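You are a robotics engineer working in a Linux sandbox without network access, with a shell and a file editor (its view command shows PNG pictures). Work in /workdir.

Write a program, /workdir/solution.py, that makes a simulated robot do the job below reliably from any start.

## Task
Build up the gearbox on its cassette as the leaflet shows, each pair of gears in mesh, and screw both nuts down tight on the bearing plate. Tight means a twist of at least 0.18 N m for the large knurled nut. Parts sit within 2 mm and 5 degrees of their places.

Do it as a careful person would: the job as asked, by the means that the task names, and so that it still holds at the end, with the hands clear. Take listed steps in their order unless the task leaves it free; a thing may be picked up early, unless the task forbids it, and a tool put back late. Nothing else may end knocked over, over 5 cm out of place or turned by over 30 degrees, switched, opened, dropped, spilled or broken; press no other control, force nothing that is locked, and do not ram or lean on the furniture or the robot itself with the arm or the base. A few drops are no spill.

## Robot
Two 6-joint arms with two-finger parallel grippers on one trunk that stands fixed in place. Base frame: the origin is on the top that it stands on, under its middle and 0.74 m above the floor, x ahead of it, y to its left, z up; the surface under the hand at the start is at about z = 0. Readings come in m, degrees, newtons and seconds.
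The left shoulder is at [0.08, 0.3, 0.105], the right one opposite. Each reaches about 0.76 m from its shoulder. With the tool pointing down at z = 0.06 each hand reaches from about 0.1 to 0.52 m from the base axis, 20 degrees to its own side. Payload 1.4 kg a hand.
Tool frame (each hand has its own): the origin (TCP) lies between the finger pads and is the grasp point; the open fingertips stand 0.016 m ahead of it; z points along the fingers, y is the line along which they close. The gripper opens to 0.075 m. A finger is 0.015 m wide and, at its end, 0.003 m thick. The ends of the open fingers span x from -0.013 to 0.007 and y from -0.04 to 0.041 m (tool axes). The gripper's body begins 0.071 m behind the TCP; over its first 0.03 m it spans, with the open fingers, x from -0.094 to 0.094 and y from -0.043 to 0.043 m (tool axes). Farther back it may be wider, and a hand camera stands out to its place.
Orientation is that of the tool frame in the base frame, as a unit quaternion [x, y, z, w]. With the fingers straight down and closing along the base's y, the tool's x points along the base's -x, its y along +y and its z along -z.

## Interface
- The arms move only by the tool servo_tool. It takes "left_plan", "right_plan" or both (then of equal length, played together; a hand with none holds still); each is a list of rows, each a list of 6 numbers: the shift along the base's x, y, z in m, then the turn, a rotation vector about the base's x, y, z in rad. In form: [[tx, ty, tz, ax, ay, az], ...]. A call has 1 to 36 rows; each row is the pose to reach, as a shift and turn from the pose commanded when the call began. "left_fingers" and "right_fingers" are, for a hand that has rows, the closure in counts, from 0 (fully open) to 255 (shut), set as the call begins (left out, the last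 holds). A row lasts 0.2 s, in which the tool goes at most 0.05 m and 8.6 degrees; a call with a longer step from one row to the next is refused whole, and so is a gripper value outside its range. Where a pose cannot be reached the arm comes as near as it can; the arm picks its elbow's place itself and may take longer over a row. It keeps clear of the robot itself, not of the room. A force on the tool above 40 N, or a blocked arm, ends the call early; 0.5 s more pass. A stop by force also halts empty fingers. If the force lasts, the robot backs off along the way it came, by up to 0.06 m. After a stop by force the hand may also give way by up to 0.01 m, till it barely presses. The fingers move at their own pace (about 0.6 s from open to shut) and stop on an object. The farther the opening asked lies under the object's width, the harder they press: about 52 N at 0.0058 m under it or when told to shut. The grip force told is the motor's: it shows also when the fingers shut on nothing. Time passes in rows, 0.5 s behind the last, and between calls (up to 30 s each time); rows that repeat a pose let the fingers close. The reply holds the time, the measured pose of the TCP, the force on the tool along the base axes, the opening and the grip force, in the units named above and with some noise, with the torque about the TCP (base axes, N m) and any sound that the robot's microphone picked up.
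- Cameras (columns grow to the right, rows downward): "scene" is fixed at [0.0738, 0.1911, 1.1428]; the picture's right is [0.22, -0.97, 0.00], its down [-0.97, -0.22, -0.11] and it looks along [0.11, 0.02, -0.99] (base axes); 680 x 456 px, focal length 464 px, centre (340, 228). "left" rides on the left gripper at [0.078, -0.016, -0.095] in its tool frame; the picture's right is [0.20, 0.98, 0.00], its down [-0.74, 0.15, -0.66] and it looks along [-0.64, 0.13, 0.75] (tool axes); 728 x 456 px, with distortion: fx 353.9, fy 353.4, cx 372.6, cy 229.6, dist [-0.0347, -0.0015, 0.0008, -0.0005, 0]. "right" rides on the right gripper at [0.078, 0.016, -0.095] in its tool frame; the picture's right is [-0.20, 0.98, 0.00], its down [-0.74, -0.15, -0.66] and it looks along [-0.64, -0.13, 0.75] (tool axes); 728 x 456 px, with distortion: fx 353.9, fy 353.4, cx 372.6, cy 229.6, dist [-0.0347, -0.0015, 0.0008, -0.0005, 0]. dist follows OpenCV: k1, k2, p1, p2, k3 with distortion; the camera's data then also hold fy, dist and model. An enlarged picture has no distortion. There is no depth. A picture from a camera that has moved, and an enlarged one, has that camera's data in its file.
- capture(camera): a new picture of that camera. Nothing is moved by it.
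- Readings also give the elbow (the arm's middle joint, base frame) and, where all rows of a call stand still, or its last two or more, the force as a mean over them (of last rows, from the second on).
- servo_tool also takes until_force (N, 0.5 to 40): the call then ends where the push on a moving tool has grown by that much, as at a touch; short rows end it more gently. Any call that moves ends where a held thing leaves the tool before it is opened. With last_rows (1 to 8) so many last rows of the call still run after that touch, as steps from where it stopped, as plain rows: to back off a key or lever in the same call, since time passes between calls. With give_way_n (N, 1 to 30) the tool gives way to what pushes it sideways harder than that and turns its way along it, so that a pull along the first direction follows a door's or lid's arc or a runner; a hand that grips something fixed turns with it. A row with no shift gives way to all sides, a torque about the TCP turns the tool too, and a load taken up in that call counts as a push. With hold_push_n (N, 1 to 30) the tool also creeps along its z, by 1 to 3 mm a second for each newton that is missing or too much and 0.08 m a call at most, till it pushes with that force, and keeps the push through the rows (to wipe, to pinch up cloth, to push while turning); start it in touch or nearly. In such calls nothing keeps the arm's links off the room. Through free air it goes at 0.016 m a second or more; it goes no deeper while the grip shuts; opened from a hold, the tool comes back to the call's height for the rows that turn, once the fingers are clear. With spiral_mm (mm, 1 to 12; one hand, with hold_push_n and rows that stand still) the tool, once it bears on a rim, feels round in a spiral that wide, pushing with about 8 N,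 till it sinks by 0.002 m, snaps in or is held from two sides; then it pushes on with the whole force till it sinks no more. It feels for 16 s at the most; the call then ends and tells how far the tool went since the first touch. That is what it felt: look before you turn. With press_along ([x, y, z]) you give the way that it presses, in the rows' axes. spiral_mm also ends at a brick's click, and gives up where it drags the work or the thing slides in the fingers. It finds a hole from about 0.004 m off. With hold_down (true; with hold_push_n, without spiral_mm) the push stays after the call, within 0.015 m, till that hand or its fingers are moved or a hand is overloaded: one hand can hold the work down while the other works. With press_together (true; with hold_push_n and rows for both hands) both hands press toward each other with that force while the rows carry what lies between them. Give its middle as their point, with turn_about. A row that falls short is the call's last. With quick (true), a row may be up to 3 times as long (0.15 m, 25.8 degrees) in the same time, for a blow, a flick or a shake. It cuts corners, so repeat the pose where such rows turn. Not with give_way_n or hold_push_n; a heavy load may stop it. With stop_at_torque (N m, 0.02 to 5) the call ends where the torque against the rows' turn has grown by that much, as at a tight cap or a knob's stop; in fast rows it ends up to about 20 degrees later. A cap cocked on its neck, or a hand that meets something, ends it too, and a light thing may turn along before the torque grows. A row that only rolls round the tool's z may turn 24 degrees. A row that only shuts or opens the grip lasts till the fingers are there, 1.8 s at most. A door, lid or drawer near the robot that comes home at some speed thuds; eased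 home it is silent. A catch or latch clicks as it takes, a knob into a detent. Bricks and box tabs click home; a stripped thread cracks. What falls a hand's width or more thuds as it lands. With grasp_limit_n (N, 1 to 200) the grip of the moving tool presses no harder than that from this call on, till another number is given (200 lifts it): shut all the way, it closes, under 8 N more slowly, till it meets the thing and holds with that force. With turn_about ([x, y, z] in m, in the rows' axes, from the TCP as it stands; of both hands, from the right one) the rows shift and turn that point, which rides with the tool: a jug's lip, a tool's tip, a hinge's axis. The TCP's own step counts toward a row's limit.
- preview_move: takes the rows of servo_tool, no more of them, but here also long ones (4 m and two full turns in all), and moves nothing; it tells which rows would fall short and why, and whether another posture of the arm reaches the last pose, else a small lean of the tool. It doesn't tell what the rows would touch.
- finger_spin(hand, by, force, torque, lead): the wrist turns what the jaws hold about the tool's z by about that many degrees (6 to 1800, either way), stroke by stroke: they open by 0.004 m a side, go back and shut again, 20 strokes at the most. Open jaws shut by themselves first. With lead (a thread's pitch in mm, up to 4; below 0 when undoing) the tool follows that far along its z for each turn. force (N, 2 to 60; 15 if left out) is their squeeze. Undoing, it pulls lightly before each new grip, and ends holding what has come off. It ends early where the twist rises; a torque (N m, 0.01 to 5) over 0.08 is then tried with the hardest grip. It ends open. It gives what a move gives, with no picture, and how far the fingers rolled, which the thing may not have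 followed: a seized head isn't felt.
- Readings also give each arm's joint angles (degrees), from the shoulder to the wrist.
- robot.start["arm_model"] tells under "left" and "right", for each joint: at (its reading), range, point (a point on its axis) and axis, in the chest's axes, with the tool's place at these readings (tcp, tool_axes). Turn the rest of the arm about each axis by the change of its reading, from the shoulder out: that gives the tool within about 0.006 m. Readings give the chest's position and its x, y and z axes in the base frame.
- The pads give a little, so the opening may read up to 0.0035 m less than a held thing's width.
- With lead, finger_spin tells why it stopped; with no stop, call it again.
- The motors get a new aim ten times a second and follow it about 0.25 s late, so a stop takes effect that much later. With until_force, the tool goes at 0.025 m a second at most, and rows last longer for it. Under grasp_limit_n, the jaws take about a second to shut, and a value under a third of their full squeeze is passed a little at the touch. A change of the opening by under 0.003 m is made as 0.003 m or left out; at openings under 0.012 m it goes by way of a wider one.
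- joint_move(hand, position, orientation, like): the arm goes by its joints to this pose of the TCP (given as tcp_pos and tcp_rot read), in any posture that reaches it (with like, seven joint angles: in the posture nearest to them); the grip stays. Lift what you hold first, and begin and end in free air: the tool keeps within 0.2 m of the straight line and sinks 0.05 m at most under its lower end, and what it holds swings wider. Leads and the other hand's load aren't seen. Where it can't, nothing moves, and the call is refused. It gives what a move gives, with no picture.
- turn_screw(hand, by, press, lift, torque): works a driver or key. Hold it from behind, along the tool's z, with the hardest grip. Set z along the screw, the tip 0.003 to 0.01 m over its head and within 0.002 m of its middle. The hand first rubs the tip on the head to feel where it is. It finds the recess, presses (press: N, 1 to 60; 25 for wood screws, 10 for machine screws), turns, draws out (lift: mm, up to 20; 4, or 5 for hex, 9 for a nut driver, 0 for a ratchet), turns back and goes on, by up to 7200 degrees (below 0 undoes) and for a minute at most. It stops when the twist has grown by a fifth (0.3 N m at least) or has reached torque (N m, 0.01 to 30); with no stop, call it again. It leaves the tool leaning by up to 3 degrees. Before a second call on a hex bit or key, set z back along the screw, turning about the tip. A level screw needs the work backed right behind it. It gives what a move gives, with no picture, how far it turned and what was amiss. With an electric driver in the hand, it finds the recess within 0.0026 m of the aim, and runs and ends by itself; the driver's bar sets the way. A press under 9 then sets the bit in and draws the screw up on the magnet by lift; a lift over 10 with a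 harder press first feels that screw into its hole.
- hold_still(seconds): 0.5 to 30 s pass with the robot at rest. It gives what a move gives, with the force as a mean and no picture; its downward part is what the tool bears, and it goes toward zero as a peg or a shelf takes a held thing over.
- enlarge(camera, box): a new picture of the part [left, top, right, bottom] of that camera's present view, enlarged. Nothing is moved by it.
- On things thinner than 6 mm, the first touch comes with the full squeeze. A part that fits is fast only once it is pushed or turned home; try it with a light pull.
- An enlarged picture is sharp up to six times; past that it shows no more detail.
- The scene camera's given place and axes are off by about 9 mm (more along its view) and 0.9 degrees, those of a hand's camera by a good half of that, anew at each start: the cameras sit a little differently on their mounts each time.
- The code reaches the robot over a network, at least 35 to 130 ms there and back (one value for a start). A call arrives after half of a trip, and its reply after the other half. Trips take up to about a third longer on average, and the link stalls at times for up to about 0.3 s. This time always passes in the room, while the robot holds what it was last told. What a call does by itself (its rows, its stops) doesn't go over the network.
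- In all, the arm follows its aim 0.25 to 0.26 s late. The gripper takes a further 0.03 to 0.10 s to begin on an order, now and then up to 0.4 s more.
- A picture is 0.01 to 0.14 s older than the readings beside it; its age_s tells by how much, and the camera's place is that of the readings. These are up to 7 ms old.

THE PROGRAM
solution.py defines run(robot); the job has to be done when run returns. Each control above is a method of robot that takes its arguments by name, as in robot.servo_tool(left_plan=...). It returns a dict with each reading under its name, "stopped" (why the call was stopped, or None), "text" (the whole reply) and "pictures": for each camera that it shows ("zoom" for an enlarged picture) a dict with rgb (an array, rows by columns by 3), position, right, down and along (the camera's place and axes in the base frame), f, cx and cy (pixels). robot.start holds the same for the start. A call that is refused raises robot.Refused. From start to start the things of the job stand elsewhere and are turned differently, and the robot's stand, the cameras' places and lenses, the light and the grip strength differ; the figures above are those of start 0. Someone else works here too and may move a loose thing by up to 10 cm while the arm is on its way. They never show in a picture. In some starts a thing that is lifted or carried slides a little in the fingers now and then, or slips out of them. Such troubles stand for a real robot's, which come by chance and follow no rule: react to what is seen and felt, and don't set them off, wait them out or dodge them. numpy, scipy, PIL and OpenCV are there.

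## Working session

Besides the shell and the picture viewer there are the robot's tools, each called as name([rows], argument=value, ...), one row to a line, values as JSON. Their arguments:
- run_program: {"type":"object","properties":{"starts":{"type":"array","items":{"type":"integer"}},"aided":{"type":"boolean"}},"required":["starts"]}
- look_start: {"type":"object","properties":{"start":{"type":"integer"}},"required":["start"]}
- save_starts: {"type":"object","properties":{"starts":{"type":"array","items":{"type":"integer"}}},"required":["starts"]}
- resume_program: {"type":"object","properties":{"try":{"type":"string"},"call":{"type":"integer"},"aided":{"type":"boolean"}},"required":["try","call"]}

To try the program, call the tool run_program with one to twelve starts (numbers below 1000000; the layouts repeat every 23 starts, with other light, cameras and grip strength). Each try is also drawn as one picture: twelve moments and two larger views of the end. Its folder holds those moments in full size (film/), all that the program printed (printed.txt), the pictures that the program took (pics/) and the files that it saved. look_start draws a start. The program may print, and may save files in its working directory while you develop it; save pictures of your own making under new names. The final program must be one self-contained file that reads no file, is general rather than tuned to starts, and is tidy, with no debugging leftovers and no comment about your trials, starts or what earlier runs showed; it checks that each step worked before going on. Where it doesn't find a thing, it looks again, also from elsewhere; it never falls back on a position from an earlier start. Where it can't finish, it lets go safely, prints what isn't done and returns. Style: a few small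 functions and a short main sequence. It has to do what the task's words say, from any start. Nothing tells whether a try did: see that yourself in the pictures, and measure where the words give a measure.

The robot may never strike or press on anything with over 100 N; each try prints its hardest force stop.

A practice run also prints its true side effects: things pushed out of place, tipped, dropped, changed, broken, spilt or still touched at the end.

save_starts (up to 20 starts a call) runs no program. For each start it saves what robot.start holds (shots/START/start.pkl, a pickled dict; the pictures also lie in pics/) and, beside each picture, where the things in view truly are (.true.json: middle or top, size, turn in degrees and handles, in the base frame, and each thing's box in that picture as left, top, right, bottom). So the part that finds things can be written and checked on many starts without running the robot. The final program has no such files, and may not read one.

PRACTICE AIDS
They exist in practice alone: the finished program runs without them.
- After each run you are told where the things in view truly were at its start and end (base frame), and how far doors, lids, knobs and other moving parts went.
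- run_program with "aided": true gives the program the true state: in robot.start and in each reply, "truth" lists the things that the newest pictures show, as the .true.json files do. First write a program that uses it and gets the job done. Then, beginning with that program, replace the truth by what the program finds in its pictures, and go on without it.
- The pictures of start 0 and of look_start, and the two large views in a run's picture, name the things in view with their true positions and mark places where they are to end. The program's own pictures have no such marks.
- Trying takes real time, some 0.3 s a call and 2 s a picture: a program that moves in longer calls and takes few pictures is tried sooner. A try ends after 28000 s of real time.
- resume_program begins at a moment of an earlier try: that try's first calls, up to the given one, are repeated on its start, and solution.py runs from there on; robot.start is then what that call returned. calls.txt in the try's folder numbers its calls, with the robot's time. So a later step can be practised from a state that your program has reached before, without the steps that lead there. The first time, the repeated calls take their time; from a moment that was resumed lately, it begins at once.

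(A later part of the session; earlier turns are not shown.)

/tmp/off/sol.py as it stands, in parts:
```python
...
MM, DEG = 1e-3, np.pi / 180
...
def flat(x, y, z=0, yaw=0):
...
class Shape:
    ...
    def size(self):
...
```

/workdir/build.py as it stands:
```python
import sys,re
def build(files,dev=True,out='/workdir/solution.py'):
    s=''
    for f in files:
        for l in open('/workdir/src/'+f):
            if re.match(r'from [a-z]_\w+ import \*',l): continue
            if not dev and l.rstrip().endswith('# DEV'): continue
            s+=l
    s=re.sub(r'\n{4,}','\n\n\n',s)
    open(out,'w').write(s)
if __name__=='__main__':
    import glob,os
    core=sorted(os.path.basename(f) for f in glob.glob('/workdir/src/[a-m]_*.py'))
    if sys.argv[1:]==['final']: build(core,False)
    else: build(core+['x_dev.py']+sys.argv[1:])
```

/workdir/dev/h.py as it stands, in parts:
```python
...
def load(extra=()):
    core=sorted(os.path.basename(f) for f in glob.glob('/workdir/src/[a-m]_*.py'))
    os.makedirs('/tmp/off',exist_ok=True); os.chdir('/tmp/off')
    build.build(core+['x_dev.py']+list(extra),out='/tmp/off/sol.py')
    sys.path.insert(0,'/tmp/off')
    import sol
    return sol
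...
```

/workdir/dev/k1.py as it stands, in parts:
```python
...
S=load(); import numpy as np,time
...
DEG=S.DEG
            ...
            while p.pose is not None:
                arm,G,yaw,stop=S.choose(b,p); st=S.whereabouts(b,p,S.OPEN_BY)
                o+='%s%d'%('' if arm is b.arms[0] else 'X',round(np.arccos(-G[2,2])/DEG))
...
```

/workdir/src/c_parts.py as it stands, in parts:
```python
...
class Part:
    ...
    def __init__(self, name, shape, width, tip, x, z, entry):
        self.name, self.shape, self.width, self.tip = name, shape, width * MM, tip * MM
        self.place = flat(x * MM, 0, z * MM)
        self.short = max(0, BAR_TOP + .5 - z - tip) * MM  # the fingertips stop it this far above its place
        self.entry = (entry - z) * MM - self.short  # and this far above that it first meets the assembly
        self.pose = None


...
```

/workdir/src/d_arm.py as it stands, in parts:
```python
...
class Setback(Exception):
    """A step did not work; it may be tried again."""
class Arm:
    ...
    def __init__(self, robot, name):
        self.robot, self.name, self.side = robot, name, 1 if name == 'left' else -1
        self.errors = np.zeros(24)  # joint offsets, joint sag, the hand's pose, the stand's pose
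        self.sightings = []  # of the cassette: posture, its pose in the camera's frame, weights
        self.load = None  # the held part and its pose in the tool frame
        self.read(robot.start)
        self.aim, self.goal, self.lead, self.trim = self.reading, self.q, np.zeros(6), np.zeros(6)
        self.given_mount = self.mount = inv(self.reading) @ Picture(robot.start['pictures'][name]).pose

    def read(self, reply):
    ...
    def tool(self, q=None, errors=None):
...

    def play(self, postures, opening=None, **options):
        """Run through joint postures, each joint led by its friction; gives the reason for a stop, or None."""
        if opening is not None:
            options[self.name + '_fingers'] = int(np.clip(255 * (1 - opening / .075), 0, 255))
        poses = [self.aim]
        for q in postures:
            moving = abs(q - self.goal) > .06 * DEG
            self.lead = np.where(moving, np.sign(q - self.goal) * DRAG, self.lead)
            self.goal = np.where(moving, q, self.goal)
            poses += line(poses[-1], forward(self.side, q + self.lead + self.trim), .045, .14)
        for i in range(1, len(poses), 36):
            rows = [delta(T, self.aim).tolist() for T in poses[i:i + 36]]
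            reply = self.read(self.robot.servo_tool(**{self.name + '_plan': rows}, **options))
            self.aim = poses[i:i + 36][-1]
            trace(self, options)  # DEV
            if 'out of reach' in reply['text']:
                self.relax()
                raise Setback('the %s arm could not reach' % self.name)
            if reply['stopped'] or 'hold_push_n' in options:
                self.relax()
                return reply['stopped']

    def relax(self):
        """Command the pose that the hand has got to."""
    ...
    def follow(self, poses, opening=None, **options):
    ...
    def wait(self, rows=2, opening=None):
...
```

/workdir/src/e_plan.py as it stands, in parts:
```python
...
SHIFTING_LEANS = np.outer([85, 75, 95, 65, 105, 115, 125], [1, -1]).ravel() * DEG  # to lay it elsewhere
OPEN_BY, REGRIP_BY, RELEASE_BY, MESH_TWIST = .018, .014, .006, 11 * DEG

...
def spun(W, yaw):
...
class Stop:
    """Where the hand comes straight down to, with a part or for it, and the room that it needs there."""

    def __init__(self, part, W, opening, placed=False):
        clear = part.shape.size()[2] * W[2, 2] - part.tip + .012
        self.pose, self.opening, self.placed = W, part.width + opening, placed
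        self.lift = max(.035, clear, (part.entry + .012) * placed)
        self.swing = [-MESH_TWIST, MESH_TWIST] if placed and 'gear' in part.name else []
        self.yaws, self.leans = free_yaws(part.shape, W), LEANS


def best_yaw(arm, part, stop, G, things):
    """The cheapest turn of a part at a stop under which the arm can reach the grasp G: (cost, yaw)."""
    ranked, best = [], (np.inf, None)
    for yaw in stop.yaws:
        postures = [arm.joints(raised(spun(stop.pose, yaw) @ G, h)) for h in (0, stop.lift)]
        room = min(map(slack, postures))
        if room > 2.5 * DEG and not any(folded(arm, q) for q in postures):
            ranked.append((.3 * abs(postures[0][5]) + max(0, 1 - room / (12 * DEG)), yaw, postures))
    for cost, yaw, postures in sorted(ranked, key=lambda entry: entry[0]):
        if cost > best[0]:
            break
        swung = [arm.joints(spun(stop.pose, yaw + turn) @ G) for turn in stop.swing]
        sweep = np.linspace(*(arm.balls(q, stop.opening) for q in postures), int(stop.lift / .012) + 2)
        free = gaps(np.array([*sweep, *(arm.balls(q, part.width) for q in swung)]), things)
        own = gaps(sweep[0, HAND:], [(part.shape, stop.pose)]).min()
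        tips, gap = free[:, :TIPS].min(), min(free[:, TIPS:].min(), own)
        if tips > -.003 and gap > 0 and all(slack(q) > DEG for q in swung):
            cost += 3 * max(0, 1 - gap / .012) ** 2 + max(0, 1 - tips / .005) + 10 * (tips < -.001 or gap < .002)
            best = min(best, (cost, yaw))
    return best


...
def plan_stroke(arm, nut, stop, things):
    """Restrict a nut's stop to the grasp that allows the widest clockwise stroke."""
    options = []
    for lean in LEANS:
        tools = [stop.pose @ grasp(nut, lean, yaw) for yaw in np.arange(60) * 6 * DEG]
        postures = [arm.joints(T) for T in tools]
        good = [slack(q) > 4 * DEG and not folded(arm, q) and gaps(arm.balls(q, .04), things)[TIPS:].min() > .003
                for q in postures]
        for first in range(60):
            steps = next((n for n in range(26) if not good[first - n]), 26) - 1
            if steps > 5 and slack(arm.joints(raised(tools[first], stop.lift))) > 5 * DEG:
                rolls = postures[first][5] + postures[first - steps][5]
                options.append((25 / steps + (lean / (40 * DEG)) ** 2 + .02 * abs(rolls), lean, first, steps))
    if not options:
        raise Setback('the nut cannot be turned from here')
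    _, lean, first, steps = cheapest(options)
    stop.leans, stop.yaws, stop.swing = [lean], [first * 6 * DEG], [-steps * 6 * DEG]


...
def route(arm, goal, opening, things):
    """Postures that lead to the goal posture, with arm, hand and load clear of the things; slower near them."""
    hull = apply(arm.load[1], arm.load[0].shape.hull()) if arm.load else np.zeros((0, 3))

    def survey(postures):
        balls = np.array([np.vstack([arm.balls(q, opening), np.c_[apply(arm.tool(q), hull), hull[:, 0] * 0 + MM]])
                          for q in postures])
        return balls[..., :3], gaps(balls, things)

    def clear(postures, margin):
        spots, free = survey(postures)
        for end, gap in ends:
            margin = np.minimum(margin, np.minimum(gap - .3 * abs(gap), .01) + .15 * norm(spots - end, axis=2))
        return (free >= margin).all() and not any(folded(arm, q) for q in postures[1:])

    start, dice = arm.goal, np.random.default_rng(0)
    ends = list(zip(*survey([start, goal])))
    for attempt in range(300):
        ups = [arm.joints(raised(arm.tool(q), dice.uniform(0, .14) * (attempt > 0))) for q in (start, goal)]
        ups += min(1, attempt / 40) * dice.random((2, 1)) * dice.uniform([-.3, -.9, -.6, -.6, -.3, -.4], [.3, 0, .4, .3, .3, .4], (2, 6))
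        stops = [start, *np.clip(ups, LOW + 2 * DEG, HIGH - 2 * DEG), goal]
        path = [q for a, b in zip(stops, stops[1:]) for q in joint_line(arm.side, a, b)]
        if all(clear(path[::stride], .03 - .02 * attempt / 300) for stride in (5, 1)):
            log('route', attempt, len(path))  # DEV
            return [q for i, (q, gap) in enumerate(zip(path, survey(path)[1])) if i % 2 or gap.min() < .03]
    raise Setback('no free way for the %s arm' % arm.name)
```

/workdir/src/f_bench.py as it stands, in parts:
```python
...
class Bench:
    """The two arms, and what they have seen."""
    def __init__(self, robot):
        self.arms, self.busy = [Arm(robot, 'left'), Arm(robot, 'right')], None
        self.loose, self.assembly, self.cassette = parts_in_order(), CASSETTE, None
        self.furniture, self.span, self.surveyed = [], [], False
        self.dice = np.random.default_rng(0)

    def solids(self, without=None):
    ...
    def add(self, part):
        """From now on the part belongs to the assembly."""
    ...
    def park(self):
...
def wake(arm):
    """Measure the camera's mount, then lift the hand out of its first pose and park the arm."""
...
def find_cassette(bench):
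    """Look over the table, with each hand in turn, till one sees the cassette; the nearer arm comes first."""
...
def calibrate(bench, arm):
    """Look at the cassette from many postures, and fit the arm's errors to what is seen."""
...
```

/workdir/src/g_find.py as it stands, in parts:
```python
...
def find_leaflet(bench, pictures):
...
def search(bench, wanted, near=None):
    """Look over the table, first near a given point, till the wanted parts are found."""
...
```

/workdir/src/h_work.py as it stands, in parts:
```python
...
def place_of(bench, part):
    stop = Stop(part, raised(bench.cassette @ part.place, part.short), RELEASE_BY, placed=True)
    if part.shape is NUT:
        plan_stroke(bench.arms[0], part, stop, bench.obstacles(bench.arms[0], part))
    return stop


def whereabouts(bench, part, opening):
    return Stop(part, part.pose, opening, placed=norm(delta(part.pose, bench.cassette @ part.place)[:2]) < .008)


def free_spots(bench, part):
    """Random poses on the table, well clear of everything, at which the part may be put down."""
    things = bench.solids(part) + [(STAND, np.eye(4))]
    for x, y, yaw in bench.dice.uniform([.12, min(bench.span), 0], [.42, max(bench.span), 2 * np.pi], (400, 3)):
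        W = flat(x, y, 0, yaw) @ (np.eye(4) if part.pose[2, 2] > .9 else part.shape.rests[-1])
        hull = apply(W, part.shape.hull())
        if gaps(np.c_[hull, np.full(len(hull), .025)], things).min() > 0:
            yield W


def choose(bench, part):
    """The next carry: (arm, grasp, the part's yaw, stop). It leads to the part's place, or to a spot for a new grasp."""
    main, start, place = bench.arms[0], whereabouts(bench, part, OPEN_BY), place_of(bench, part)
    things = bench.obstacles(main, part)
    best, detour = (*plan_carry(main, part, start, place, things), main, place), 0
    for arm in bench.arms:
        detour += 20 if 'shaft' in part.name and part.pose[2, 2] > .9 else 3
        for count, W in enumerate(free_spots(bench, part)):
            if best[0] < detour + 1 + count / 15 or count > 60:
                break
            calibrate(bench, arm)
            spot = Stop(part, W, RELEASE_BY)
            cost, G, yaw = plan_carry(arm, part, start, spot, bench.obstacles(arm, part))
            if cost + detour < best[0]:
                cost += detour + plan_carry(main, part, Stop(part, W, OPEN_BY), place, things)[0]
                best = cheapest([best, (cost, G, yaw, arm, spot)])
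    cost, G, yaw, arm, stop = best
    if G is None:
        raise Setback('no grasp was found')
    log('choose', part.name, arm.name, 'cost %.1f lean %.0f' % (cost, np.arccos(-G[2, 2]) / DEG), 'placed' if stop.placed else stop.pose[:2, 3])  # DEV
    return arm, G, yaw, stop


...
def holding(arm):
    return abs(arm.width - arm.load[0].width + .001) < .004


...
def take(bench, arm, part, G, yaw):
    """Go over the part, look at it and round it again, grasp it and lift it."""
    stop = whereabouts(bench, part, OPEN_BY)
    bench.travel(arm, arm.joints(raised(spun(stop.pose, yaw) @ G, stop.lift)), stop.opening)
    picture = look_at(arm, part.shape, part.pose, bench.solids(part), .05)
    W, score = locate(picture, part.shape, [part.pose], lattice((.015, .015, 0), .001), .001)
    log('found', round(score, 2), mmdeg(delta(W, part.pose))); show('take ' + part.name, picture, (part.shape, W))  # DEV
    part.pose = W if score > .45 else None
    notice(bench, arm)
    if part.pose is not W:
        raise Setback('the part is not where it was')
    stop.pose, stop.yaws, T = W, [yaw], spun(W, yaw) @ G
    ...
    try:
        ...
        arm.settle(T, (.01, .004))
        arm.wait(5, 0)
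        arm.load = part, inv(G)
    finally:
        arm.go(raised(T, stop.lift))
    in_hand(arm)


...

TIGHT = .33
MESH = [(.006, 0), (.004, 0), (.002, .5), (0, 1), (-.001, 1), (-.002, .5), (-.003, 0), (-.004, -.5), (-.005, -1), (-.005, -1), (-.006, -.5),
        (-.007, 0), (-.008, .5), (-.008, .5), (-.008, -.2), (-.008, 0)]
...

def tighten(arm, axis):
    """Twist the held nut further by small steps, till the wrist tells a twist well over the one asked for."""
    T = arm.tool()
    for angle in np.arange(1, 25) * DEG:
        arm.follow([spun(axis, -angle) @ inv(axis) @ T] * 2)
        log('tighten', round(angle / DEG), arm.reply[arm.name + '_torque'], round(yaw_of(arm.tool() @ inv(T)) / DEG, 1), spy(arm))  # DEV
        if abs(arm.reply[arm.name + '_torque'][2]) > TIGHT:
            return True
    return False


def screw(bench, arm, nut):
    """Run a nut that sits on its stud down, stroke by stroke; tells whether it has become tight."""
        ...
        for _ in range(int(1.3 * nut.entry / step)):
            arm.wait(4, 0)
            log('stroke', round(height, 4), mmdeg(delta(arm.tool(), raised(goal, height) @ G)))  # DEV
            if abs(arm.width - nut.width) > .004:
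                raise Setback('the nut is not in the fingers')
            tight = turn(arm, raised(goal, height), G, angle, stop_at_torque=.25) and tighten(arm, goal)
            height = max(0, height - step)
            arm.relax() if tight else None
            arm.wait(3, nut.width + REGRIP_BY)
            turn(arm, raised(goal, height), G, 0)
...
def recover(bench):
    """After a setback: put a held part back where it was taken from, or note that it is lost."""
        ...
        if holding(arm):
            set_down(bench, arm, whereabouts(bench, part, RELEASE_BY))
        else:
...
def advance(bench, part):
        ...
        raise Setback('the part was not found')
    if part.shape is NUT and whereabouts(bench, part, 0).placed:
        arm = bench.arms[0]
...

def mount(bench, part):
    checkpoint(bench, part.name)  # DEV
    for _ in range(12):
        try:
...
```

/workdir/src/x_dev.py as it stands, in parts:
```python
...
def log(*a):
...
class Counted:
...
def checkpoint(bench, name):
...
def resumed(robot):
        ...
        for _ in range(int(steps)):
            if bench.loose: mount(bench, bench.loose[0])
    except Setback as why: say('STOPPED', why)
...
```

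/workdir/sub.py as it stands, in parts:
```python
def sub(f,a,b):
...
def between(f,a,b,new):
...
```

```bash
cd /workdir; rm src/t_tight.py; python3 - <<'E'
from sub import *
sub('c_parts.py',"""        self.place = flat(x * MM, 0, z * MM)
""","""        self.opening = self.width + (.01 if 'gear' in name else .018)  # a gear's disc stops fingers that come too low
        self.place = flat(x * MM, 0, z * MM)
""")
sub('d_arm.py',"""        self.read(robot.start)
""","""        self.mishaps = []  # postures at which the present step has failed
        self.read(robot.start)
""")
sub('e_plan.py',"OPEN_BY, REGRIP_BY, RELEASE_BY, MESH_TWIST = .018, .014, .006, 11 * DEG","REGRIP_BY, RELEASE_BY, MESH_TWIST = .014, .006, 11 * DEG\nDICE = np.random.default_rng(0)")
sub('e_plan.py',"""    def __init__(self, part, W, opening, placed=False):
        clear = part.shape.size()[2] * W[2, 2] - part.tip + .012
        self.pose, self.opening, self.placed = W, part.width + opening, placed
""","""    def __init__(self, part, W, taking=False, placed=False):
        clear = part.shape.size()[2] * W[2, 2] - part.tip + .012
        self.pose, self.opening, self.placed = W, part.opening if taking else part.width + RELEASE_BY, placed
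""")
sub('e_plan.py',"""            ranked.append((.3 * abs(postures[0][5]) + max(0, 1 - room / (12 * DEG)), yaw, postures))
""","""            cost = .3 * abs(postures[0][5]) + max(0, 1 - room / (12 * DEG)) + arm.ill_luck(postures[1])
            ranked.append((cost, yaw, postures))
""")
sub('e_plan.py',"""                options.append((25 / steps + (lean / (40 * DEG)) ** 2 + .02 * abs(rolls), lean, first, steps))
""","""                cost = 25 / steps + (lean / (40 * DEG)) ** 2 + .02 * abs(rolls) + arm.ill_luck(postures[first])
                options.append((cost, lean, first, steps))
""")
sub('d_arm.py',"""    def play(self, postures""","""    def ill_luck(self, q):
        \"\"\"What it costs to try a posture again that is like those that have failed.\"\"\"
        return 2 * sum(norm(q - mishap) < 25 * DEG for mishap in self.mishaps)

    def play(self, postures""")
sub('e_plan.py',"    start, dice = arm.goal, np.random.default_rng(0)\n","    start = arm.goal\n")
sub('e_plan.py',"dice.uniform(0, .14)","DICE.uniform(0, .14)")
sub('e_plan.py',"""        ups += min(1, attempt / 40) * dice.random((2, 1)) * dice.uniform([-.3, -.9, -.6, -.6, -.3, -.4], [.3, 0, .4, .3, .3, .4], (2, 6))
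""","""        detours = DICE.uniform([-.3, -.9, -.6, -.6, -.3, -.4], [.3, 0, .4, .3, .3, .4], (2, 6))
        ups += min(1, attempt / 40) * DICE.random((2, 1)) * detours
""")
import re
for f in ('f_bench.py','g_find.py','h_work.py'):
    s=open('src/'+f).read().replace('bench.dice.','DICE.').replace("        self.dice = np.random.default_rng(0)\n",""); open('src/'+f,'w').write(s)
sub('h_work.py',"part.short), RELEASE_BY, placed=True)","part.short), placed=True)")
sub('h_work.py',"""def whereabouts(bench, part, opening):
    return Stop(part, part.pose, opening, placed=""","""def whereabouts(bench, part):
    return Stop(part, part.pose, taking=True, placed=""")
sub('h_work.py',"whereabouts(bench, part, OPEN_BY), place_of","whereabouts(bench, part), place_of")
sub('h_work.py',"spot = Stop(part, W, RELEASE_BY)","spot = Stop(part, W)")
sub('h_work.py',"Stop(part, W, OPEN_BY)","Stop(part, W, taking=True)")
sub('h_work.py',"stop = whereabouts(bench, part, OPEN_BY)","stop = whereabouts(bench, part)")
sub('h_work.py',"whereabouts(bench, part, RELEASE_BY)","whereabouts(bench, part)")
sub('h_work.py',"whereabouts(bench, part, 0)","whereabouts(bench, part)")
sub('h_work.py',"""    return abs(arm.width - arm.load[0].width + .001) < .004
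""","""    return arm.width > .006


def grip(arm, part):
    \"\"\"Shut the fingers on a part; if their opening is not its width, let go again.\"\"\"
    arm.wait(5, 0)
    if abs(arm.width - part.width + .001) > .004:
        arm.wait(3, max(part.opening, arm.width + RELEASE_BY))
        raise Setback('the fingers have missed their grip')
""")
sub('h_work.py',"""        arm.wait(5, 0)
        arm.load = part, inv(G)
""","""        grip(arm, part)
        arm.load = part, inv(G)
""")
sub('h_work.py',"""TIGHT = .33
MESH""","""TIGHT = .18 + .12  # N m: the twist asked for, and what the wrist's friction adds to its reading
# Heights over a gear's place and twists that work its teeth in between those of its mate.
MESH""")
between('h_work.py',"def tighten","def screw",'''def tighten(arm, axis):
    """Twist the held nut on as hard as the fingers can, and let go; tells whether the wrist felt it to be tight."""
    T, twists = arm.tool(), []
    for angle in np.arange(2, 21, 2) * DEG:
        arm.follow([spun(axis, -angle) @ inv(axis) @ T] * 2)
        twists.append(abs(arm.reply[arm.name + '_torque'][2]))
    log('tighten', twists)  # DEV
    arm.relax()
    return np.mean(sorted(twists)[-4:]) > TIGHT


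''')
sub('h_work.py',"""            arm.wait(4, 0)
            log('stroke'""","""            grip(arm, nut)
            log('stroke'""")
sub('h_work.py',"""            if abs(arm.width - nut.width) > .004:
                raise Setback('the nut is not in the fingers')
""","")
sub('h_work.py',"""            arm.relax() if tight else None
""","")
between('h_work.py',"def mount","    try:\n        survey",'''def insist(bench, what, step, *things):
    """Repeat a step till it tells of success, getting over setbacks on the way."""
    checkpoint(bench, what)  # DEV
    for arm in bench.arms:
        arm.mishaps = []
    for _ in range(10):
        try:
            recover(bench)
            if step(bench, *things):
                return
        except (Setback, bench.arms[0].robot.Refused) as why:
            print('%s: %s; trying again' % (what, why))
            log('SETBACK', why)  # DEV
            for arm in bench.arms:
                arm.mishaps.append(arm.q)
    raise Setback('%s: too many tries' % what)


def survey(bench):
    """Find the cassette, calibrate the nearer arm on it, and look for the leaflet and all parts."""
    if bench.cassette is None:
        find_cassette(bench)
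    pictures = calibrate(bench, bench.arms[0])
    if not bench.furniture:
        find_leaflet(bench, pictures)
    search(bench, bench.loose)
    bench.surveyed = True
    return True


def clear_hands(bench):
    bench.park()
    return True


def run(robot):
    robot = Counted(robot)  # DEV
    if robot.start['t'] > 1: return resumed(robot)  # DEV
    bench = Bench(robot)
''')
between('h_work.py',"    try:\n        survey",None,'''    try:
        for arm in bench.arms:
            wake(arm)
        insist(bench, 'survey', survey)
        for part in list(bench.loose):
            insist(bench, part.name, advance, part)
            bench.add(part)
    except (Setback, robot.Refused) as why:
        print('Stopped at %s. Not done: %s.' % (why, ', '.join(part.name for part in bench.loose)))
    try:
        insist(bench, 'parking', clear_hands)
    except Setback as why:
        print('Stopped at %s.' % why)
    checkpoint(bench, 'END')  # DEV
''')
sub('x_dev.py',"            if bench.loose: mount(bench, bench.loose[0])","            if bench.loose: mount(bench, bench.loose[0])")
s=open('src/x_dev.py').read()+'''def mount(bench, part):
    insist(bench, part.name, advance, part); bench.add(part)
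'''
open('src/x_dev.py','w').write(s)
s=open('dev/k1.py').read().replace("S.whereabouts(b,p,S.OPEN_BY)","S.whereabouts(b,p)"); open('dev/k1.py','w').write(s)
E
grep -n "def recover" -A12 src/h_work.py; cd dev; time python3 k2.py 0
```

```text
255:def recover(bench):
256-    """After a setback: put a held part back where it was taken from, or note that it is lost."""
257-    arm = bench.busy
258-    if arm and arm.load:
259-        part, _ = arm.load
260-        arm.wait()
261-        if holding(arm):
262-            set_down(bench, arm, whereabouts(bench, part))
263-        else:
264-            arm.load, part.pose = None, None
265-
266-
267-def advance(bench, part):
bearing 23 35 1.3
bearing 23 71 1.1
input shaft 23 102 1.1
output shaft 23 131 0.8
white output gear 28 172 1.5
yellow output gear 27 213 1.4
yellow input gear 27 252 1.5
red output gear 25 289 1.4
red input gear 25 327 1.6
blue output gear 24 360 1.6
blue input gear 24 394 2.5
plate 46 475 3.9
nut 94 696 4.1
nut 94 918 4.4
real	0m28.843s
user	0m27.399s
sys	0m0.540s
```

```bash
cd /workdir; python3 build.py
```

```text
(no output)
```

run_program(starts=[40,41,42,43,44,45,46,47,48,51,52,54])

```text
start 40: the program ran to its end; ended at 2569 s after 1383 calls; force stops 0; side effects: none; picture: runs/035_start40/film.png
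truly, at the start (base frame, m): ball bearing middle [0.228, 0.431, 0.005], turned 19.0 degrees; ball bearing middle [0.294, 0.27, 0.005], turned -43.0 degrees; input shaft middle [0.182, 0.256, 0.054], turned -157.0 degrees; output shaft middle [0.406, 0.285, 0.059], turned -85.0 degrees; white banded output gear middle [0.309, -0.037, 0.01], turned -55.0 degrees; yellow banded output gear middle [0.246, -0.147, 0.01], turned 52.0 degrees; yellow banded input gear middle [0.407, 0.136, 0.01], turned 65.0 degrees; red banded output gear middle [0.091, -0.071, 0.01], turned -60.0 degrees; red banded input gear middle [0.213, 0.318, 0.01], turned 96.0 degrees; blue banded output gear middle [0.259, -0.236, 0.01], turned -89.0 degrees; blue banded input gear middle [0.114, 0.106, 0.01], turned 67.0 degrees; bearing plate middle [0.396, -0.086, 0.006], turned -88.0 degrees; large knurled nut middle [0.337, 0.141, 0.008], turned 139.0 degrees; large knurled nut middle [0.178, -0.057, 0.008], turned 122.0 degrees; shaft block middle [0.404, 0.312, 0.012], turned -85.0 degrees; gearbox leaflet middle [0.557, 0.079, 0.133], turned -92.0 degrees
truly, at the end (base frame, m): input shaft middle [0.262, 0.131, 0.063], turned 176.0 degrees; output shaft middle [0.262, 0.085, 0.063], turned -157.0 degrees; white banded output gear middle [0.262, 0.085, 0.04], turned -98.0 degrees; yellow banded output gear middle [0.262, 0.085, 0.059], turned 62.0 degrees; yellow banded input gear middle [0.262, 0.131, 0.059], turned 30.0 degrees; red banded output gear middle [0.262, 0.085, 0.078], turned 130.0 degrees; blue banded output gear middle [0.262, 0.085, 0.097], turned -56.0 degrees; blue banded input gear middle [0.262, 0.131, 0.097], turned 95.0 degrees; bearing plate middle [0.262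, 0.104, 0.113], turned -90.0 degrees; large knurled nut middle [0.262, 0.034, 0.126], turned 80.0 degrees; large knurled nut middle [0.262, 0.174, 0.126], turned 108.0 degrees
survey: the left arm was stopped on its way; trying again
output shaft: no free way for the left arm; trying again
output shaft: the part was not found; trying again
output shaft: the part was not found; trying again
output shaft: no free way for the left arm; trying again
output shaft: the part was not found; trying again

start 41: the program ran to its end; ended at 1136 s after 622 calls; force stops 0; side effects: none; picture: runs/035_start41/film.png
truly, at the start (base frame, m): ball bearing middle [0.419, -0.262, 0.005], turned -48.0 degrees; ball bearing middle [0.311, -0.097, 0.005], turned 45.0 degrees; input shaft middle [0.49, -0.282, 0.054], turned -169.0 degrees; output shaft middle [0.463, -0.095, 0.059], turned -88.0 degrees; white banded output gear middle [0.383, -0.404, 0.01], turned -89.0 degrees; yellow banded output gear middle [0.2, -0.276, 0.01], turned 111.0 degrees; yellow banded input gear middle [0.247, -0.08, 0.01], turned -89.0 degrees; red banded input gear middle [0.328, 0.116, 0.01], turned 8.0 degrees; blue banded output gear middle [0.174, -0.542, 0.01], turned 149.0 degrees; blue banded input gear middle [0.14, -0.082, 0.01], turned -101.0 degrees; bearing plate middle [0.355, -0.545, 0.006], turned 60.0 degrees; large knurled nut middle [0.126, -0.208, 0.008], turned -28.0 degrees; large knurled nut middle [0.42, -0.186, 0.008], turned 46.0 degrees; ignition module middle [0.377, 0.248, 0.031], turned -90.0 degrees; ignition holder middle [0.377, 0.248, 0.007], turned -90.0 degrees; blue relay middle [0.294, 0.208, 0.022], turned -90.0 degrees
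truly, at the end (base frame, m): ball bearing middle [0.312, -0.219, 0.023], turned -151.0 degrees; input shaft middle [0.312, -0.219, 0.063], turned -141.0 degrees; output shaft middle [0.312, -0.265, 0.063], turned -99.0 degrees; white banded output gear middle [0.312, -0.265, 0.04], turned 17.0 degrees; yellow banded output gear middle [0.312, -0.265, 0.059], turned 144.0 degrees; yellow banded input gear middle [0.312, -0.219, 0.059], turned -129.0 degrees; red banded output gear middle [0.312, -0.265, 0.078], turned 59.0 degrees; red banded input gear middle [0.312, -0.219, 0.078], turned -11.0 degrees; blue banded output gear middle [0.312, -0.265, 0.097], turned -132.0 degrees; blue banded input gear middle [0.312, -0.219, 0.097], turned -135.0 degrees; bearing plate middle [0.312, -0.246, 0.113], turned -90.0 degrees; large knurled nut middle [0.312, -0.176, 0.126], turned -65.0 degrees; large knurled nut middle [0.312, -0.316, 0.126], turned 15.0 degrees

start 42: the program ran to its end; ended at 1148 s after 630 calls; force stops 0; side effects: none; picture: runs/035_start42/film.png
truly, at the start (base frame, m): ball bearing middle [0.475, 0.241, 0.005], turned 103.0 degrees; ball bearing middle [0.477, 0.016, 0.005], turned 24.0 degrees; input shaft middle [0.294, 0.408, 0.054], turned -177.0 degrees; output shaft middle [0.431, 0.332, 0.059], turned -95.0 degrees; yellow banded output gear middle [0.265, -0.22, 0.01], turned -91.0 degrees; yellow banded input gear middle [0.443, 0.133, 0.01], turned 108.0 degrees; red banded output gear middle [0.102, -0.049, 0.01], turned -24.0 degrees; red banded input gear middle [0.321, 0.471, 0.01], turned -179.0 degrees; blue banded input gear middle [0.219, 0.447, 0.01], turned -103.0 degrees; bearing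 plate middle [0.375, -0.17, 0.006], turned -78.0 degrees; large knurled nut middle [0.274, 0.307, 0.008], turned 43.0 degrees; large knurled nut middle [0.185, 0.056, 0.008], turned -26.0 degrees; shaft block middle [0.433, 0.359, 0.012], turned -95.0 degrees; gearbox leaflet middle [0.627, 0.18, 0.133], turned -86.0 degrees; blue relay middle [0.294, 0.608, 0.022], turned -90.0 degrees; ignition module middle [0.377, 0.648, 0.031], turned -90.0 degrees
truly, at the end (base frame, m): ball bearing middle [0.312, 0.135, 0.023], turned -118.0 degrees; ball bearing middle [0.312, 0.181, 0.023], turned 171.0 degrees; input shaft middle [0.312, 0.181, 0.063], turned 125.0 degrees; output shaft middle [0.312, 0.135, 0.063], turned -129.0 degrees; white banded output gear middle [0.312, 0.135, 0.04], turned 142.0 degrees; yellow banded output gear middle [0.312, 0.135, 0.059], turned -25.0 degrees; yellow banded input gear middle [0.312, 0.181, 0.059], turned 159.0 degrees; red banded output gear middle [0.312, 0.135, 0.078], turned 21.0 degrees; red banded input gear middle [0.312, 0.181, 0.078], turned 122.0 degrees; blue banded output gear middle [0.312, 0.135, 0.097], turned -159.0 degrees; blue banded input gear middle [0.312, 0.181, 0.097], turned -170.0 degrees; bearing plate middle [0.312, 0.154, 0.113], turned -90.0 degrees; large knurled nut middle [0.312, 0.084, 0.126], turned -63.0 degrees; large knurled nut middle [0.312, 0.224, 0.126], turned -51.0 degrees
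plate: the part needs another grasp; trying again

start 43: the program ran to its end; ended at 1127 s after 652 calls; force stops 0; side effects: none; picture: runs/035_start43/film.png
truly, at the start (base frame, m): ball bearing middle [0.354, 0.496, 0.005], turned 67.0 degrees; ball bearing middle [0.146, 0.089, 0.005], turned -94.0 degrees; input shaft middle [0.44, 0.318, 0.054], turned 131.0 degrees; output shaft middle [0.415, 0.198, 0.059], turned -102.0 degrees; white banded output gear middle [0.335, -0.114, 0.01], turned -95.0 degrees; yellow banded output gear middle [0.341, -0.283, 0.01], turned 163.0 degrees; yellow banded input gear middle [0.423, 0.408, 0.01], turned 69.0 degrees; red banded output gear middle [0.192, 0.017, 0.01], turned -43.0 degrees; red banded input gear middle [0.25, 0.255, 0.01], turned -23.0 degrees; blue banded output gear middle [0.197, -0.073, 0.01], turned -118.0 degrees; blue banded input gear middle [0.295, 0.331, 0.01], turned 102.0 degrees; bearing plate middle [0.452, 0.034, 0.006], turned -58.0 degrees; large knurled nut middle [0.204, 0.34, 0.008], turned 140.0 degrees; large knurled nut middle [0.196, 0.103, 0.008], turned 99.0 degrees; shaft block middle [0.42, 0.225, 0.012], turned -102.0 degrees; gearbox leaflet middle [0.631, 0.108, 0.133], turned -90.0 degrees
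truly, at the end (base frame, m): ball bearing middle [0.312, 0.085, 0.023], turned 137.0 degrees; input shaft middle [0.312, 0.131, 0.063], turned 77.0 degrees; output shaft middle [0.312, 0.085, 0.063], turned -128.0 degrees; white banded output gear middle [0.312, 0.085, 0.04], turned -113.0 degrees; yellow banded output gear middle [0.312, 0.085, 0.059], turned -143.0 degrees; yellow banded input gear middle [0.312, 0.131, 0.059], turned -22.0 degrees; red banded output gear middle [0.312, 0.085, 0.078], turned -24.0 degrees; blue banded output gear middle [0.312, 0.085, 0.097], turned -93.0 degrees; blue banded input gear middle [0.312, 0.131, 0.097], turned 55.0 degrees; bearing plate middle [0.312, 0.104, 0.113], turned -90.0 degrees; large knurled nut middle [0.312, 0.034, 0.126], turned -27.0 degrees; large knurled nut middle [0.312, 0.174, 0.126], turned 60.0 degrees
bearing: the part is not in the fingers; trying again

start 44: the program ran to its end; ended at 1152 s after 624 calls; force stops 0; side effects: none; picture: runs/035_start44/film.png
truly, at the start (base frame, m): ball bearing middle [0.428, -0.232, 0.005], turned -87.0 degrees; ball bearing middle [0.417, -0.139, 0.005], turned -19.0 degrees; input shaft middle [0.35, 0.088, 0.054], turned -149.0 degrees; output shaft middle [0.467, -0.045, 0.059], turned -84.0 degrees; white banded output gear middle [0.434, -0.599, 0.01], turned 10.0 degrees; yellow banded output gear middle [0.19, -0.401, 0.01], turned 122.0 degrees; yellow banded input gear middle [0.134, -0.108, 0.01], turned -73.0 degrees; red banded output gear middle [0.441, -0.505, 0.01], turned -22.0 degrees; red banded input gear middle [0.167, -0.218, 0.01], turned 96.0 degrees; blue banded output gear middle [0.218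, -0.621, 0.01], turned -161.0 degrees; blue banded input gear middle [0.194, -0.306, 0.01], turned 41.0 degrees; bearing plate middle [0.374, -0.403, 0.006], turned 15.0 degrees; large knurled nut middle [0.235, -0.03, 0.008], turned 134.0 degrees; large knurled nut middle [0.357, -0.087, 0.008], turned -65.0 degrees; ignition module middle [0.377, 0.248, 0.031], turned -90.0 degrees; ignition holder middle [0.377, 0.248, 0.007], turned -90.0 degrees
truly, at the end (base frame, m): ball bearing middle [0.312, -0.219, 0.023], turned -142.0 degrees; input shaft middle [0.312, -0.219, 0.063], turned -170.0 degrees; output shaft middle [0.312, -0.265, 0.063], turned -111.0 degrees; white banded output gear middle [0.312, -0.265, 0.04], turned 139.0 degrees; yellow banded output gear middle [0.312, -0.265, 0.059], turned -162.0 degrees; yellow banded input gear middle [0.312, -0.219, 0.059], turned -50.0 degrees; red banded output gear middle [0.312, -0.265, 0.078], turned 13.0 degrees; red banded input gear middle [0.312, -0.219, 0.078], turned 96.0 degrees; blue banded output gear middle [0.312, -0.265, 0.097], turned -92.0 degrees; blue banded input gear middle [0.312, -0.219, 0.097], turned 114.0 degrees; bearing plate middle [0.312, -0.246, 0.113], turned -90.0 degrees; large knurled nut middle [0.312, -0.176, 0.126], turned 46.0 degrees; large knurled nut middle [0.312, -0.316, 0.126], turned -164.0 degrees
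blue output gear: the right arm was stopped on its way; trying again

start 45: the program ran to its end; ended at 2332 s after 1551 calls; force stops 0; side effects: none; picture: runs/035_start45/film.png
truly, at the start (base frame, m): ball bearing middle [0.256, 0.295, 0.005], turned 170.0 degrees; ball bearing middle [0.466, 0.207, 0.005], turned -147.0 degrees; input shaft middle [0.443, 0.142, 0.054], turned -38.0 degrees; output shaft middle [0.437, 0.316, 0.059], turned -86.0 degrees; white banded output gear middle [0.306, -0.059, 0.01], turned 5.0 degrees; yellow banded output gear middle [0.146, -0.078, 0.01], turned -50.0 degrees; yellow banded input gear middle [0.261, 0.465, 0.01], turned 86.0 degrees; red banded input gear middle [0.386, 0.239, 0.01], turned 166.0 degrees; blue banded output gear middle [0.212, 0.186, 0.01], turned 4.0 degrees; blue banded input gear middle [0.176, 0.268, 0.01], turned -16.0 degrees; bearing plate middle [0.396, -0.201, 0.006], turned -96.0 degrees; large knurled nut middle [0.383, -0.08, 0.008], turned 31.0 degrees; large knurled nut middle [0.482, 0.012, 0.008], turned -178.0 degrees; shaft block middle [0.436, 0.343, 0.012], turned -86.0 degrees; gearbox leaflet middle [0.616, 0.163, 0.133], turned -88.0 degrees; blue relay middle [0.294, 0.608, 0.022], turned -90.0 degrees
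truly, at the end (base frame, m): ball bearing middle [0.312, 0.181, 0.023], turned 177.0 degrees; input shaft middle [0.312, 0.181, 0.063], turned -46.0 degrees; output shaft middle [0.312, 0.135, 0.063], turned -117.0 degrees; white banded output gear middle [0.312, 0.135, 0.04], turned -10.0 degrees; yellow banded output gear middle [0.312, 0.135, 0.059], turned -2.0 degrees; yellow banded input gear middle [0.312, 0.181, 0.059], turned -29.0 degrees; red banded output gear middle [0.312, 0.135, 0.078], turned -145.0 degrees; red banded input gear middle [0.312, 0.181, 0.078], turned 146.0 degrees; blue banded output gear middle [0.312, 0.135, 0.097], turned -27.0 degrees; blue banded input gear middle [0.312, 0.181, 0.097], turned -81.0 degrees; bearing plate middle [0.312, 0.154, 0.113], turned -90.0 degrees; large knurled nut middle [0.383, -0.08, 0.008], turned 31.0 degrees; large knurled nut middle [0.346, -0.023, 0.013], turned 115.0 degrees
nut: the left arm was stopped on its way; trying again
nut: the left arm was stopped on its way; trying again
nut: the part was not found; trying again
nut: the part was not found; trying again
nut: the part was not found; trying again
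nut: the part was not found; trying again
nut: the part was not found; trying again
nut: no free way for the left arm; trying again
nut: the part was not found; trying again
Stopped at nut: too many tries. Not done: nut, nut.

start 46: the program ran to its end; ended at 1130 s after 646 calls; force stops 0; side effects: none; picture: runs/035_start46/film.png
truly, at the start (base frame, m): ball bearing middle [0.159, 0.415, 0.005], turned -167.0 degrees; ball bearing middle [0.274, 0.02, 0.005], turned 62.0 degrees; input shaft middle [0.365, 0.303, 0.054], turned -17.0 degrees; output shaft middle [0.446, 0.334, 0.059], turned -115.0 degrees; white banded output gear middle [0.44, 0.036, 0.01], turned -121.0 degrees; yellow banded output gear middle [0.18, -0.101, 0.01], turned 68.0 degrees; yellow banded input gear middle [0.461, 0.164, 0.01], turned -123.0 degrees; red banded output gear middle [0.383, -0.112, 0.01], turned 109.0 degrees; red banded input gear middle [0.443, 0.515, 0.01], turned -26.0 degrees; blue banded input gear middle [0.263, 0.317, 0.01], turned 33.0 degrees; bearing plate middle [0.552, -0.146, 0.006], turned -97.0 degrees; large knurled nut middle [0.371, 0.439, 0.008], turned -44.0 degrees; large knurled nut middle [0.329, -0.041, 0.008], turned 131.0 degrees; shaft block middle [0.457, 0.359, 0.012], turned -115.0 degrees; gearbox leaflet middle [0.623, 0.217, 0.133], turned -93.0 degrees; blue relay middle [0.294, 0.608, 0.022], turned -90.0 degrees
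truly, at the end (base frame, m): ball bearing middle [0.312, 0.181, 0.023], turned 73.0 degrees; input shaft middle [0.312, 0.181, 0.063], turned -61.0 degrees; output shaft middle [0.312, 0.135, 0.063], turned -154.0 degrees; white banded output gear middle [0.312, 0.135, 0.04], turned -147.0 degrees; yellow banded output gear middle [0.312, 0.135, 0.059], turned 106.0 degrees; yellow banded input gear middle [0.312, 0.181, 0.059], turned -173.0 degrees; red banded output gear middle [0.312, 0.135, 0.078], turned 135.0 degrees; red banded input gear middle [0.312, 0.181, 0.078], turned -101.0 degrees; blue banded output gear middle [0.312, 0.135, 0.097], turned -163.0 degrees; blue banded input gear middle [0.312, 0.181, 0.097], turned -2.0 degrees; bearing plate middle [0.312, 0.153, 0.113], turned -90.0 degrees; large knurled nut middle [0.312, 0.084, 0.126], turned 176.0 degrees; large knurled nut middle [0.312, 0.224, 0.126], turned 112.0 degrees

start 47: the program ran to its end; ended at 1143 s after 641 calls; force stops 0; side effects: none; picture: runs/035_start47/film.png
truly, at the start (base frame, m): ball bearing middle [0.206, 0.491, 0.005], turned 54.0 degrees; ball bearing middle [0.448, 0.165, 0.005], turned 146.0 degrees; output shaft middle [0.47, 0.235, 0.059], turned -64.0 degrees; yellow banded output gear middle [0.167, -0.05, 0.01], turned -19.0 degrees; yellow banded input gear middle [0.464, 0.419, 0.01], turned 86.0 degrees; red banded output gear middle [0.274, -0.05, 0.01], turned 77.0 degrees; red banded input gear middle [0.21, 0.328, 0.01], turned 90.0 degrees; blue banded output gear middle [0.473, 0.093, 0.01], turned 132.0 degrees; blue banded input gear middle [0.314, 0.371, 0.01], turned -155.0 degrees; bearing plate middle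 [0.473, -0.041, 0.006], turned -93.0 degrees; large knurled nut middle [0.246, 0.183, 0.008], turned 148.0 degrees; large knurled nut middle [0.376, 0.244, 0.008], turned -26.0 degrees; shaft block middle [0.458, 0.259, 0.012], turned -64.0 degrees; gearbox leaflet middle [0.629, 0.215, 0.133], turned -92.0 degrees; blue relay middle [0.294, 0.608, 0.022], turned -90.0 degrees; ignition module middle [0.377, 0.648, 0.031], turned -90.0 degrees
truly, at the end (base frame, m): ball bearing middle [0.312, 0.181, 0.023], turned 117.0 degrees; input shaft middle [0.312, 0.181, 0.063], turned -166.0 degrees; output shaft middle [0.312, 0.135, 0.063], turned -90.0 degrees; white banded output gear middle [0.312, 0.135, 0.04], turned -29.0 degrees; yellow banded output gear middle [0.312, 0.135, 0.059], turned 28.0 degrees; yellow banded input gear middle [0.312, 0.181, 0.059], turned -17.0 degrees; red banded output gear middle [0.312, 0.135, 0.078], turned 98.0 degrees; red banded input gear middle [0.312, 0.181, 0.078], turned -6.0 degrees; blue banded output gear middle [0.312, 0.135, 0.097], turned 128.0 degrees; blue banded input gear middle [0.312, 0.181, 0.097], turned 165.0 degrees; bearing plate middle [0.312, 0.154, 0.113], turned -90.0 degrees; large knurled nut middle [0.312, 0.084, 0.126], turned -172.0 degrees; large knurled nut middle [0.312, 0.224, 0.126], turned -160.0 degrees
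bearing: the part is not where it was; trying again

start 48: the program ran to its end; ended at 1190 s after 646 calls; force stops 0; side effects: none; picture: runs/035_start48/film.png
truly, at the start (base frame, m): ball bearing middle [0.385, 0.36, 0.005], turned -29.0 degrees; ball bearing middle [0.162, 0.304, 0.005], turned 119.0 degrees; input shaft middle [0.16, 0.173, 0.054], turned 27.0 degrees; output shaft middle [0.466, 0.355, 0.059], turned -104.0 degrees; white banded output gear middle [0.408, 0.05, 0.01], turned 97.0 degrees; yellow banded output gear middle [0.135, -0.028, 0.01], turned 159.0 degrees; yellow banded input gear middle [0.374, 0.504, 0.01], turned -33.0 degrees; red banded output gear middle [0.289, -0.037, 0.01], turned 92.0 degrees; red banded input gear middle [0.263, 0.463, 0.01], turned 5.0 degrees; blue banded output gear middle [0.243, -0.149, 0.01], turned 78.0 degrees; blue banded input gear middle [0.412, 0.165, 0.01], turned -131.0 degrees; bearing plate middle [0.482, -0.135, 0.006], turned -83.0 degrees; large knurled nut middle [0.312, 0.349, 0.008], turned -25.0 degrees; shaft block middle [0.473, 0.381, 0.012], turned -104.0 degrees; gearbox leaflet middle [0.635, 0.056, 0.133], turned -89.0 degrees; blue relay middle [0.294, 0.608, 0.022], turned -90.0 degrees
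truly, at the end (base frame, m): ball bearing middle [0.312, 0.181, 0.023], turned -122.0 degrees; output shaft middle [0.312, 0.135, 0.063], turned -174.0 degrees; white banded output gear middle [0.312, 0.135, 0.04], turned 93.0 degrees; yellow banded output gear middle [0.312, 0.135, 0.059], turned -121.0 degrees; yellow banded input gear middle [0.312, 0.181, 0.059], turned -145.0 degrees; red banded output gear middle [0.312, 0.135, 0.078], turned 109.0 degrees; blue banded output gear middle [0.312, 0.135, 0.097], turned 116.0 degrees; blue banded input gear middle [0.312, 0.181, 0.097], turned -93.0 degrees; bearing plate middle [0.312, 0.154, 0.113], turned -90.0 degrees; large knurled nut middle [0.312, 0.084, 0.126], turned -142.0 degrees
output shaft: the part is not where it was; trying again

start 51: the program ran to its end; ended at 1313 s after 707 calls; force stops 0; side effects: none; picture: runs/035_start51/film.png
truly, at the start (base frame, m): ball bearing middle [0.422, 0.361, 0.005], turned -72.0 degrees; input shaft middle [0.178, 0.178, 0.054], turned -29.0 degrees; output shaft middle [0.413, 0.149, 0.059], turned -72.0 degrees; white banded output gear middle [0.131, 0.087, 0.01], turned -113.0 degrees; yellow banded input gear middle [0.438, 0.46, 0.01], turned 110.0 degrees; red banded output gear middle [0.399, -0.199, 0.01], turned 15.0 degrees; red banded input gear middle [0.363, 0.277, 0.01], turned -77.0 degrees; blue banded output gear middle [0.198, -0.207, 0.01], turned -169.0 degrees; blue banded input gear middle [0.259, 0.317, 0.01], turned -72.0 degrees; bearing plate middle [0.453, -0.058, 0.006], turned 95.0 degrees; large knurled nut middle [0.144, 0.247, 0.008], turned -109.0 degrees; large knurled nut middle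 [0.428, 0.074, 0.008], turned -43.0 degrees; shaft block middle [0.405, 0.175, 0.012], turned -72.0 degrees; gearbox leaflet middle [0.602, 0.199, 0.133], turned -89.0 degrees; blue relay middle [0.294, 0.558, 0.022], turned -90.0 degrees; ignition module middle [0.377, 0.598, 0.031], turned -90.0 degrees
truly, at the end (base frame, m): ball bearing middle [0.312, 0.085, 0.023], turned -53.0 degrees; input shaft middle [0.312, 0.131, 0.063], turned -25.0 degrees; output shaft middle [0.312, 0.085, 0.063], turned -89.0 degrees; white banded output gear middle [0.312, 0.085, 0.04], turned -116.0 degrees; yellow banded output gear middle [0.312, 0.084, 0.059], turned -107.0 degrees; yellow banded input gear middle [0.312, 0.131, 0.059], turned 2.0 degrees; red banded output gear middle [0.312, 0.085, 0.078], turned 54.0 degrees; red banded input gear middle [0.312, 0.131, 0.078], turned -140.0 degrees; blue banded output gear middle [0.312, 0.085, 0.097], turned -143.0 degrees; blue banded input gear middle [0.312, 0.131, 0.097], turned -110.0 degrees; bearing plate middle [0.312, 0.104, 0.113], turned -90.0 degrees; large knurled nut middle [0.312, 0.034, 0.126], turned 95.0 degrees; large knurled nut middle [0.312, 0.174, 0.126], turned -80.0 degrees

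start 52: the program ran to its end; ended at 1272 s after 707 calls; force stops 0; side effects: none; picture: runs/035_start52/film.png
truly, at the start (base frame, m): ball bearing middle [0.161, 0.115, 0.005], turned 173.0 degrees; ball bearing middle [0.225, 0.117, 0.005], turned 55.0 degrees; input shaft middle [0.416, 0.185, 0.054], turned 23.0 degrees; output shaft middle [0.445, 0.35, 0.059], turned -115.0 degrees; white banded output gear middle [0.399, -0.04, 0.01], turned 26.0 degrees; yellow banded output gear middle [0.215, -0.076, 0.01], turned -88.0 degrees; yellow banded input gear middle [0.209, 0.392, 0.01], turned -112.0 degrees; red banded output gear middle [0.137, -0.02, 0.01], turned -9.0 degrees; red banded input gear middle [0.131, 0.187, 0.01], turned 60.0 degrees; blue banded output gear middle [0.347, -0.145, 0.01], turned 127.0 degrees; blue banded input gear middle [0.283, 0.312, 0.01], turned -115.0 degrees; bearing plate middle [0.479, 0.208, 0.006], turned 89.0 degrees; large knurled nut middle [0.364, 0.316, 0.008], turned 74.0 degrees; large knurled nut middle [0.382, 0.459, 0.008], turned -177.0 degrees; shaft block middle [0.456, 0.375, 0.012], turned -115.0 degrees; gearbox leaflet middle [0.628, 0.124, 0.133], turned -89.0 degrees
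truly, at the end (base frame, m): input shaft middle [0.312, 0.181, 0.063], turned 16.0 degrees; output shaft middle [0.312, 0.135, 0.063], turned -154.0 degrees; white banded output gear middle [0.312, 0.135, 0.04], turned -2.0 degrees; yellow banded output gear middle [0.312, 0.135, 0.059], turned -23.0 degrees; red banded output gear middle [0.312, 0.135, 0.078], turned 34.0 degrees; blue banded output gear middle [0.312, 0.135, 0.097], turned 159.0 degrees; blue banded input gear middle [0.312, 0.181, 0.097], turned -146.0 degrees; bearing plate middle [0.312, 0.154, 0.113], turned -90.0 degrees; large knurled nut middle [0.312, 0.084, 0.126], turned -55.0 degrees; large knurled nut middle [0.312, 0.224, 0.126], turned 59.0 degrees

start 54: the program ran to its end; ended at 1086 s after 624 calls; force stops 0; side effects: none; picture: runs/035_start54/film.png
truly, at the start (base frame, m): ball bearing middle [0.195, 0.2, 0.005], turned 139.0 degrees; input shaft middle [0.332, 0.409, 0.054], turned 55.0 degrees; output shaft middle [0.466, 0.304, 0.059], turned -102.0 degrees; white banded output gear middle [0.245, -0.082, 0.01], turned 10.0 degrees; yellow banded output gear middle [0.431, 0.104, 0.01], turned 175.0 degrees; red banded output gear middle [0.34, -0.168, 0.01], turned -128.0 degrees; red banded input gear middle [0.3, 0.468, 0.01], turned 180.0 degrees; blue banded output gear middle [0.261, 0.326, 0.01], turned 45.0 degrees; blue banded input gear middle [0.502, 0.438, 0.01], turned -5.0 degrees; bearing plate middle [0.385, -0.031, 0.006], turned -156.0 degrees; large knurled nut middle [0.495, 0.223, 0.008], turned 107.0 degrees; large knurled nut middle [0.448, 0.18, 0.008], turned -165.0 degrees; black relay middle [0.234, 0.608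, 0.022], turned -90.0 degrees; black relay middle [0.234, 0.668, 0.022], turned -90.0 degrees; relay holder middle [0.264, 0.638, 0.007], turned -90.0 degrees; flasher relay middle [0.294, 0.668, 0.026], turned -90.0 degrees
truly, at the end (base frame, m): ball bearing middle [0.312, 0.181, 0.023], turned 117.0 degrees; input shaft middle [0.312, 0.181, 0.063], turned 14.0 degrees; output shaft middle [0.312, 0.135, 0.063], turned -135.0 degrees; white banded output gear middle [0.312, 0.135, 0.04], turned -1.0 degrees; yellow banded output gear middle [0.312, 0.135, 0.059], turned -176.0 degrees; yellow banded input gear middle [0.312, 0.181, 0.059], turned -72.0 degrees; red banded output gear middle [0.312, 0.135, 0.078], turned -78.0 degrees; red banded input gear middle [0.312, 0.181, 0.078], turned 100.0 degrees; blue banded output gear middle [0.312, 0.135, 0.097], turned 1.0 degrees; blue banded input gear middle [0.312, 0.181, 0.097], turned -46.0 degrees; bearing plate middle [0.312, 0.154, 0.113], turned -90.0 degrees; large knurled nut middle [0.312, 0.084, 0.126], turned 15.0 degrees; large knurled nut middle [0.312, 0.224, 0.126], turned 154.0 degrees
```

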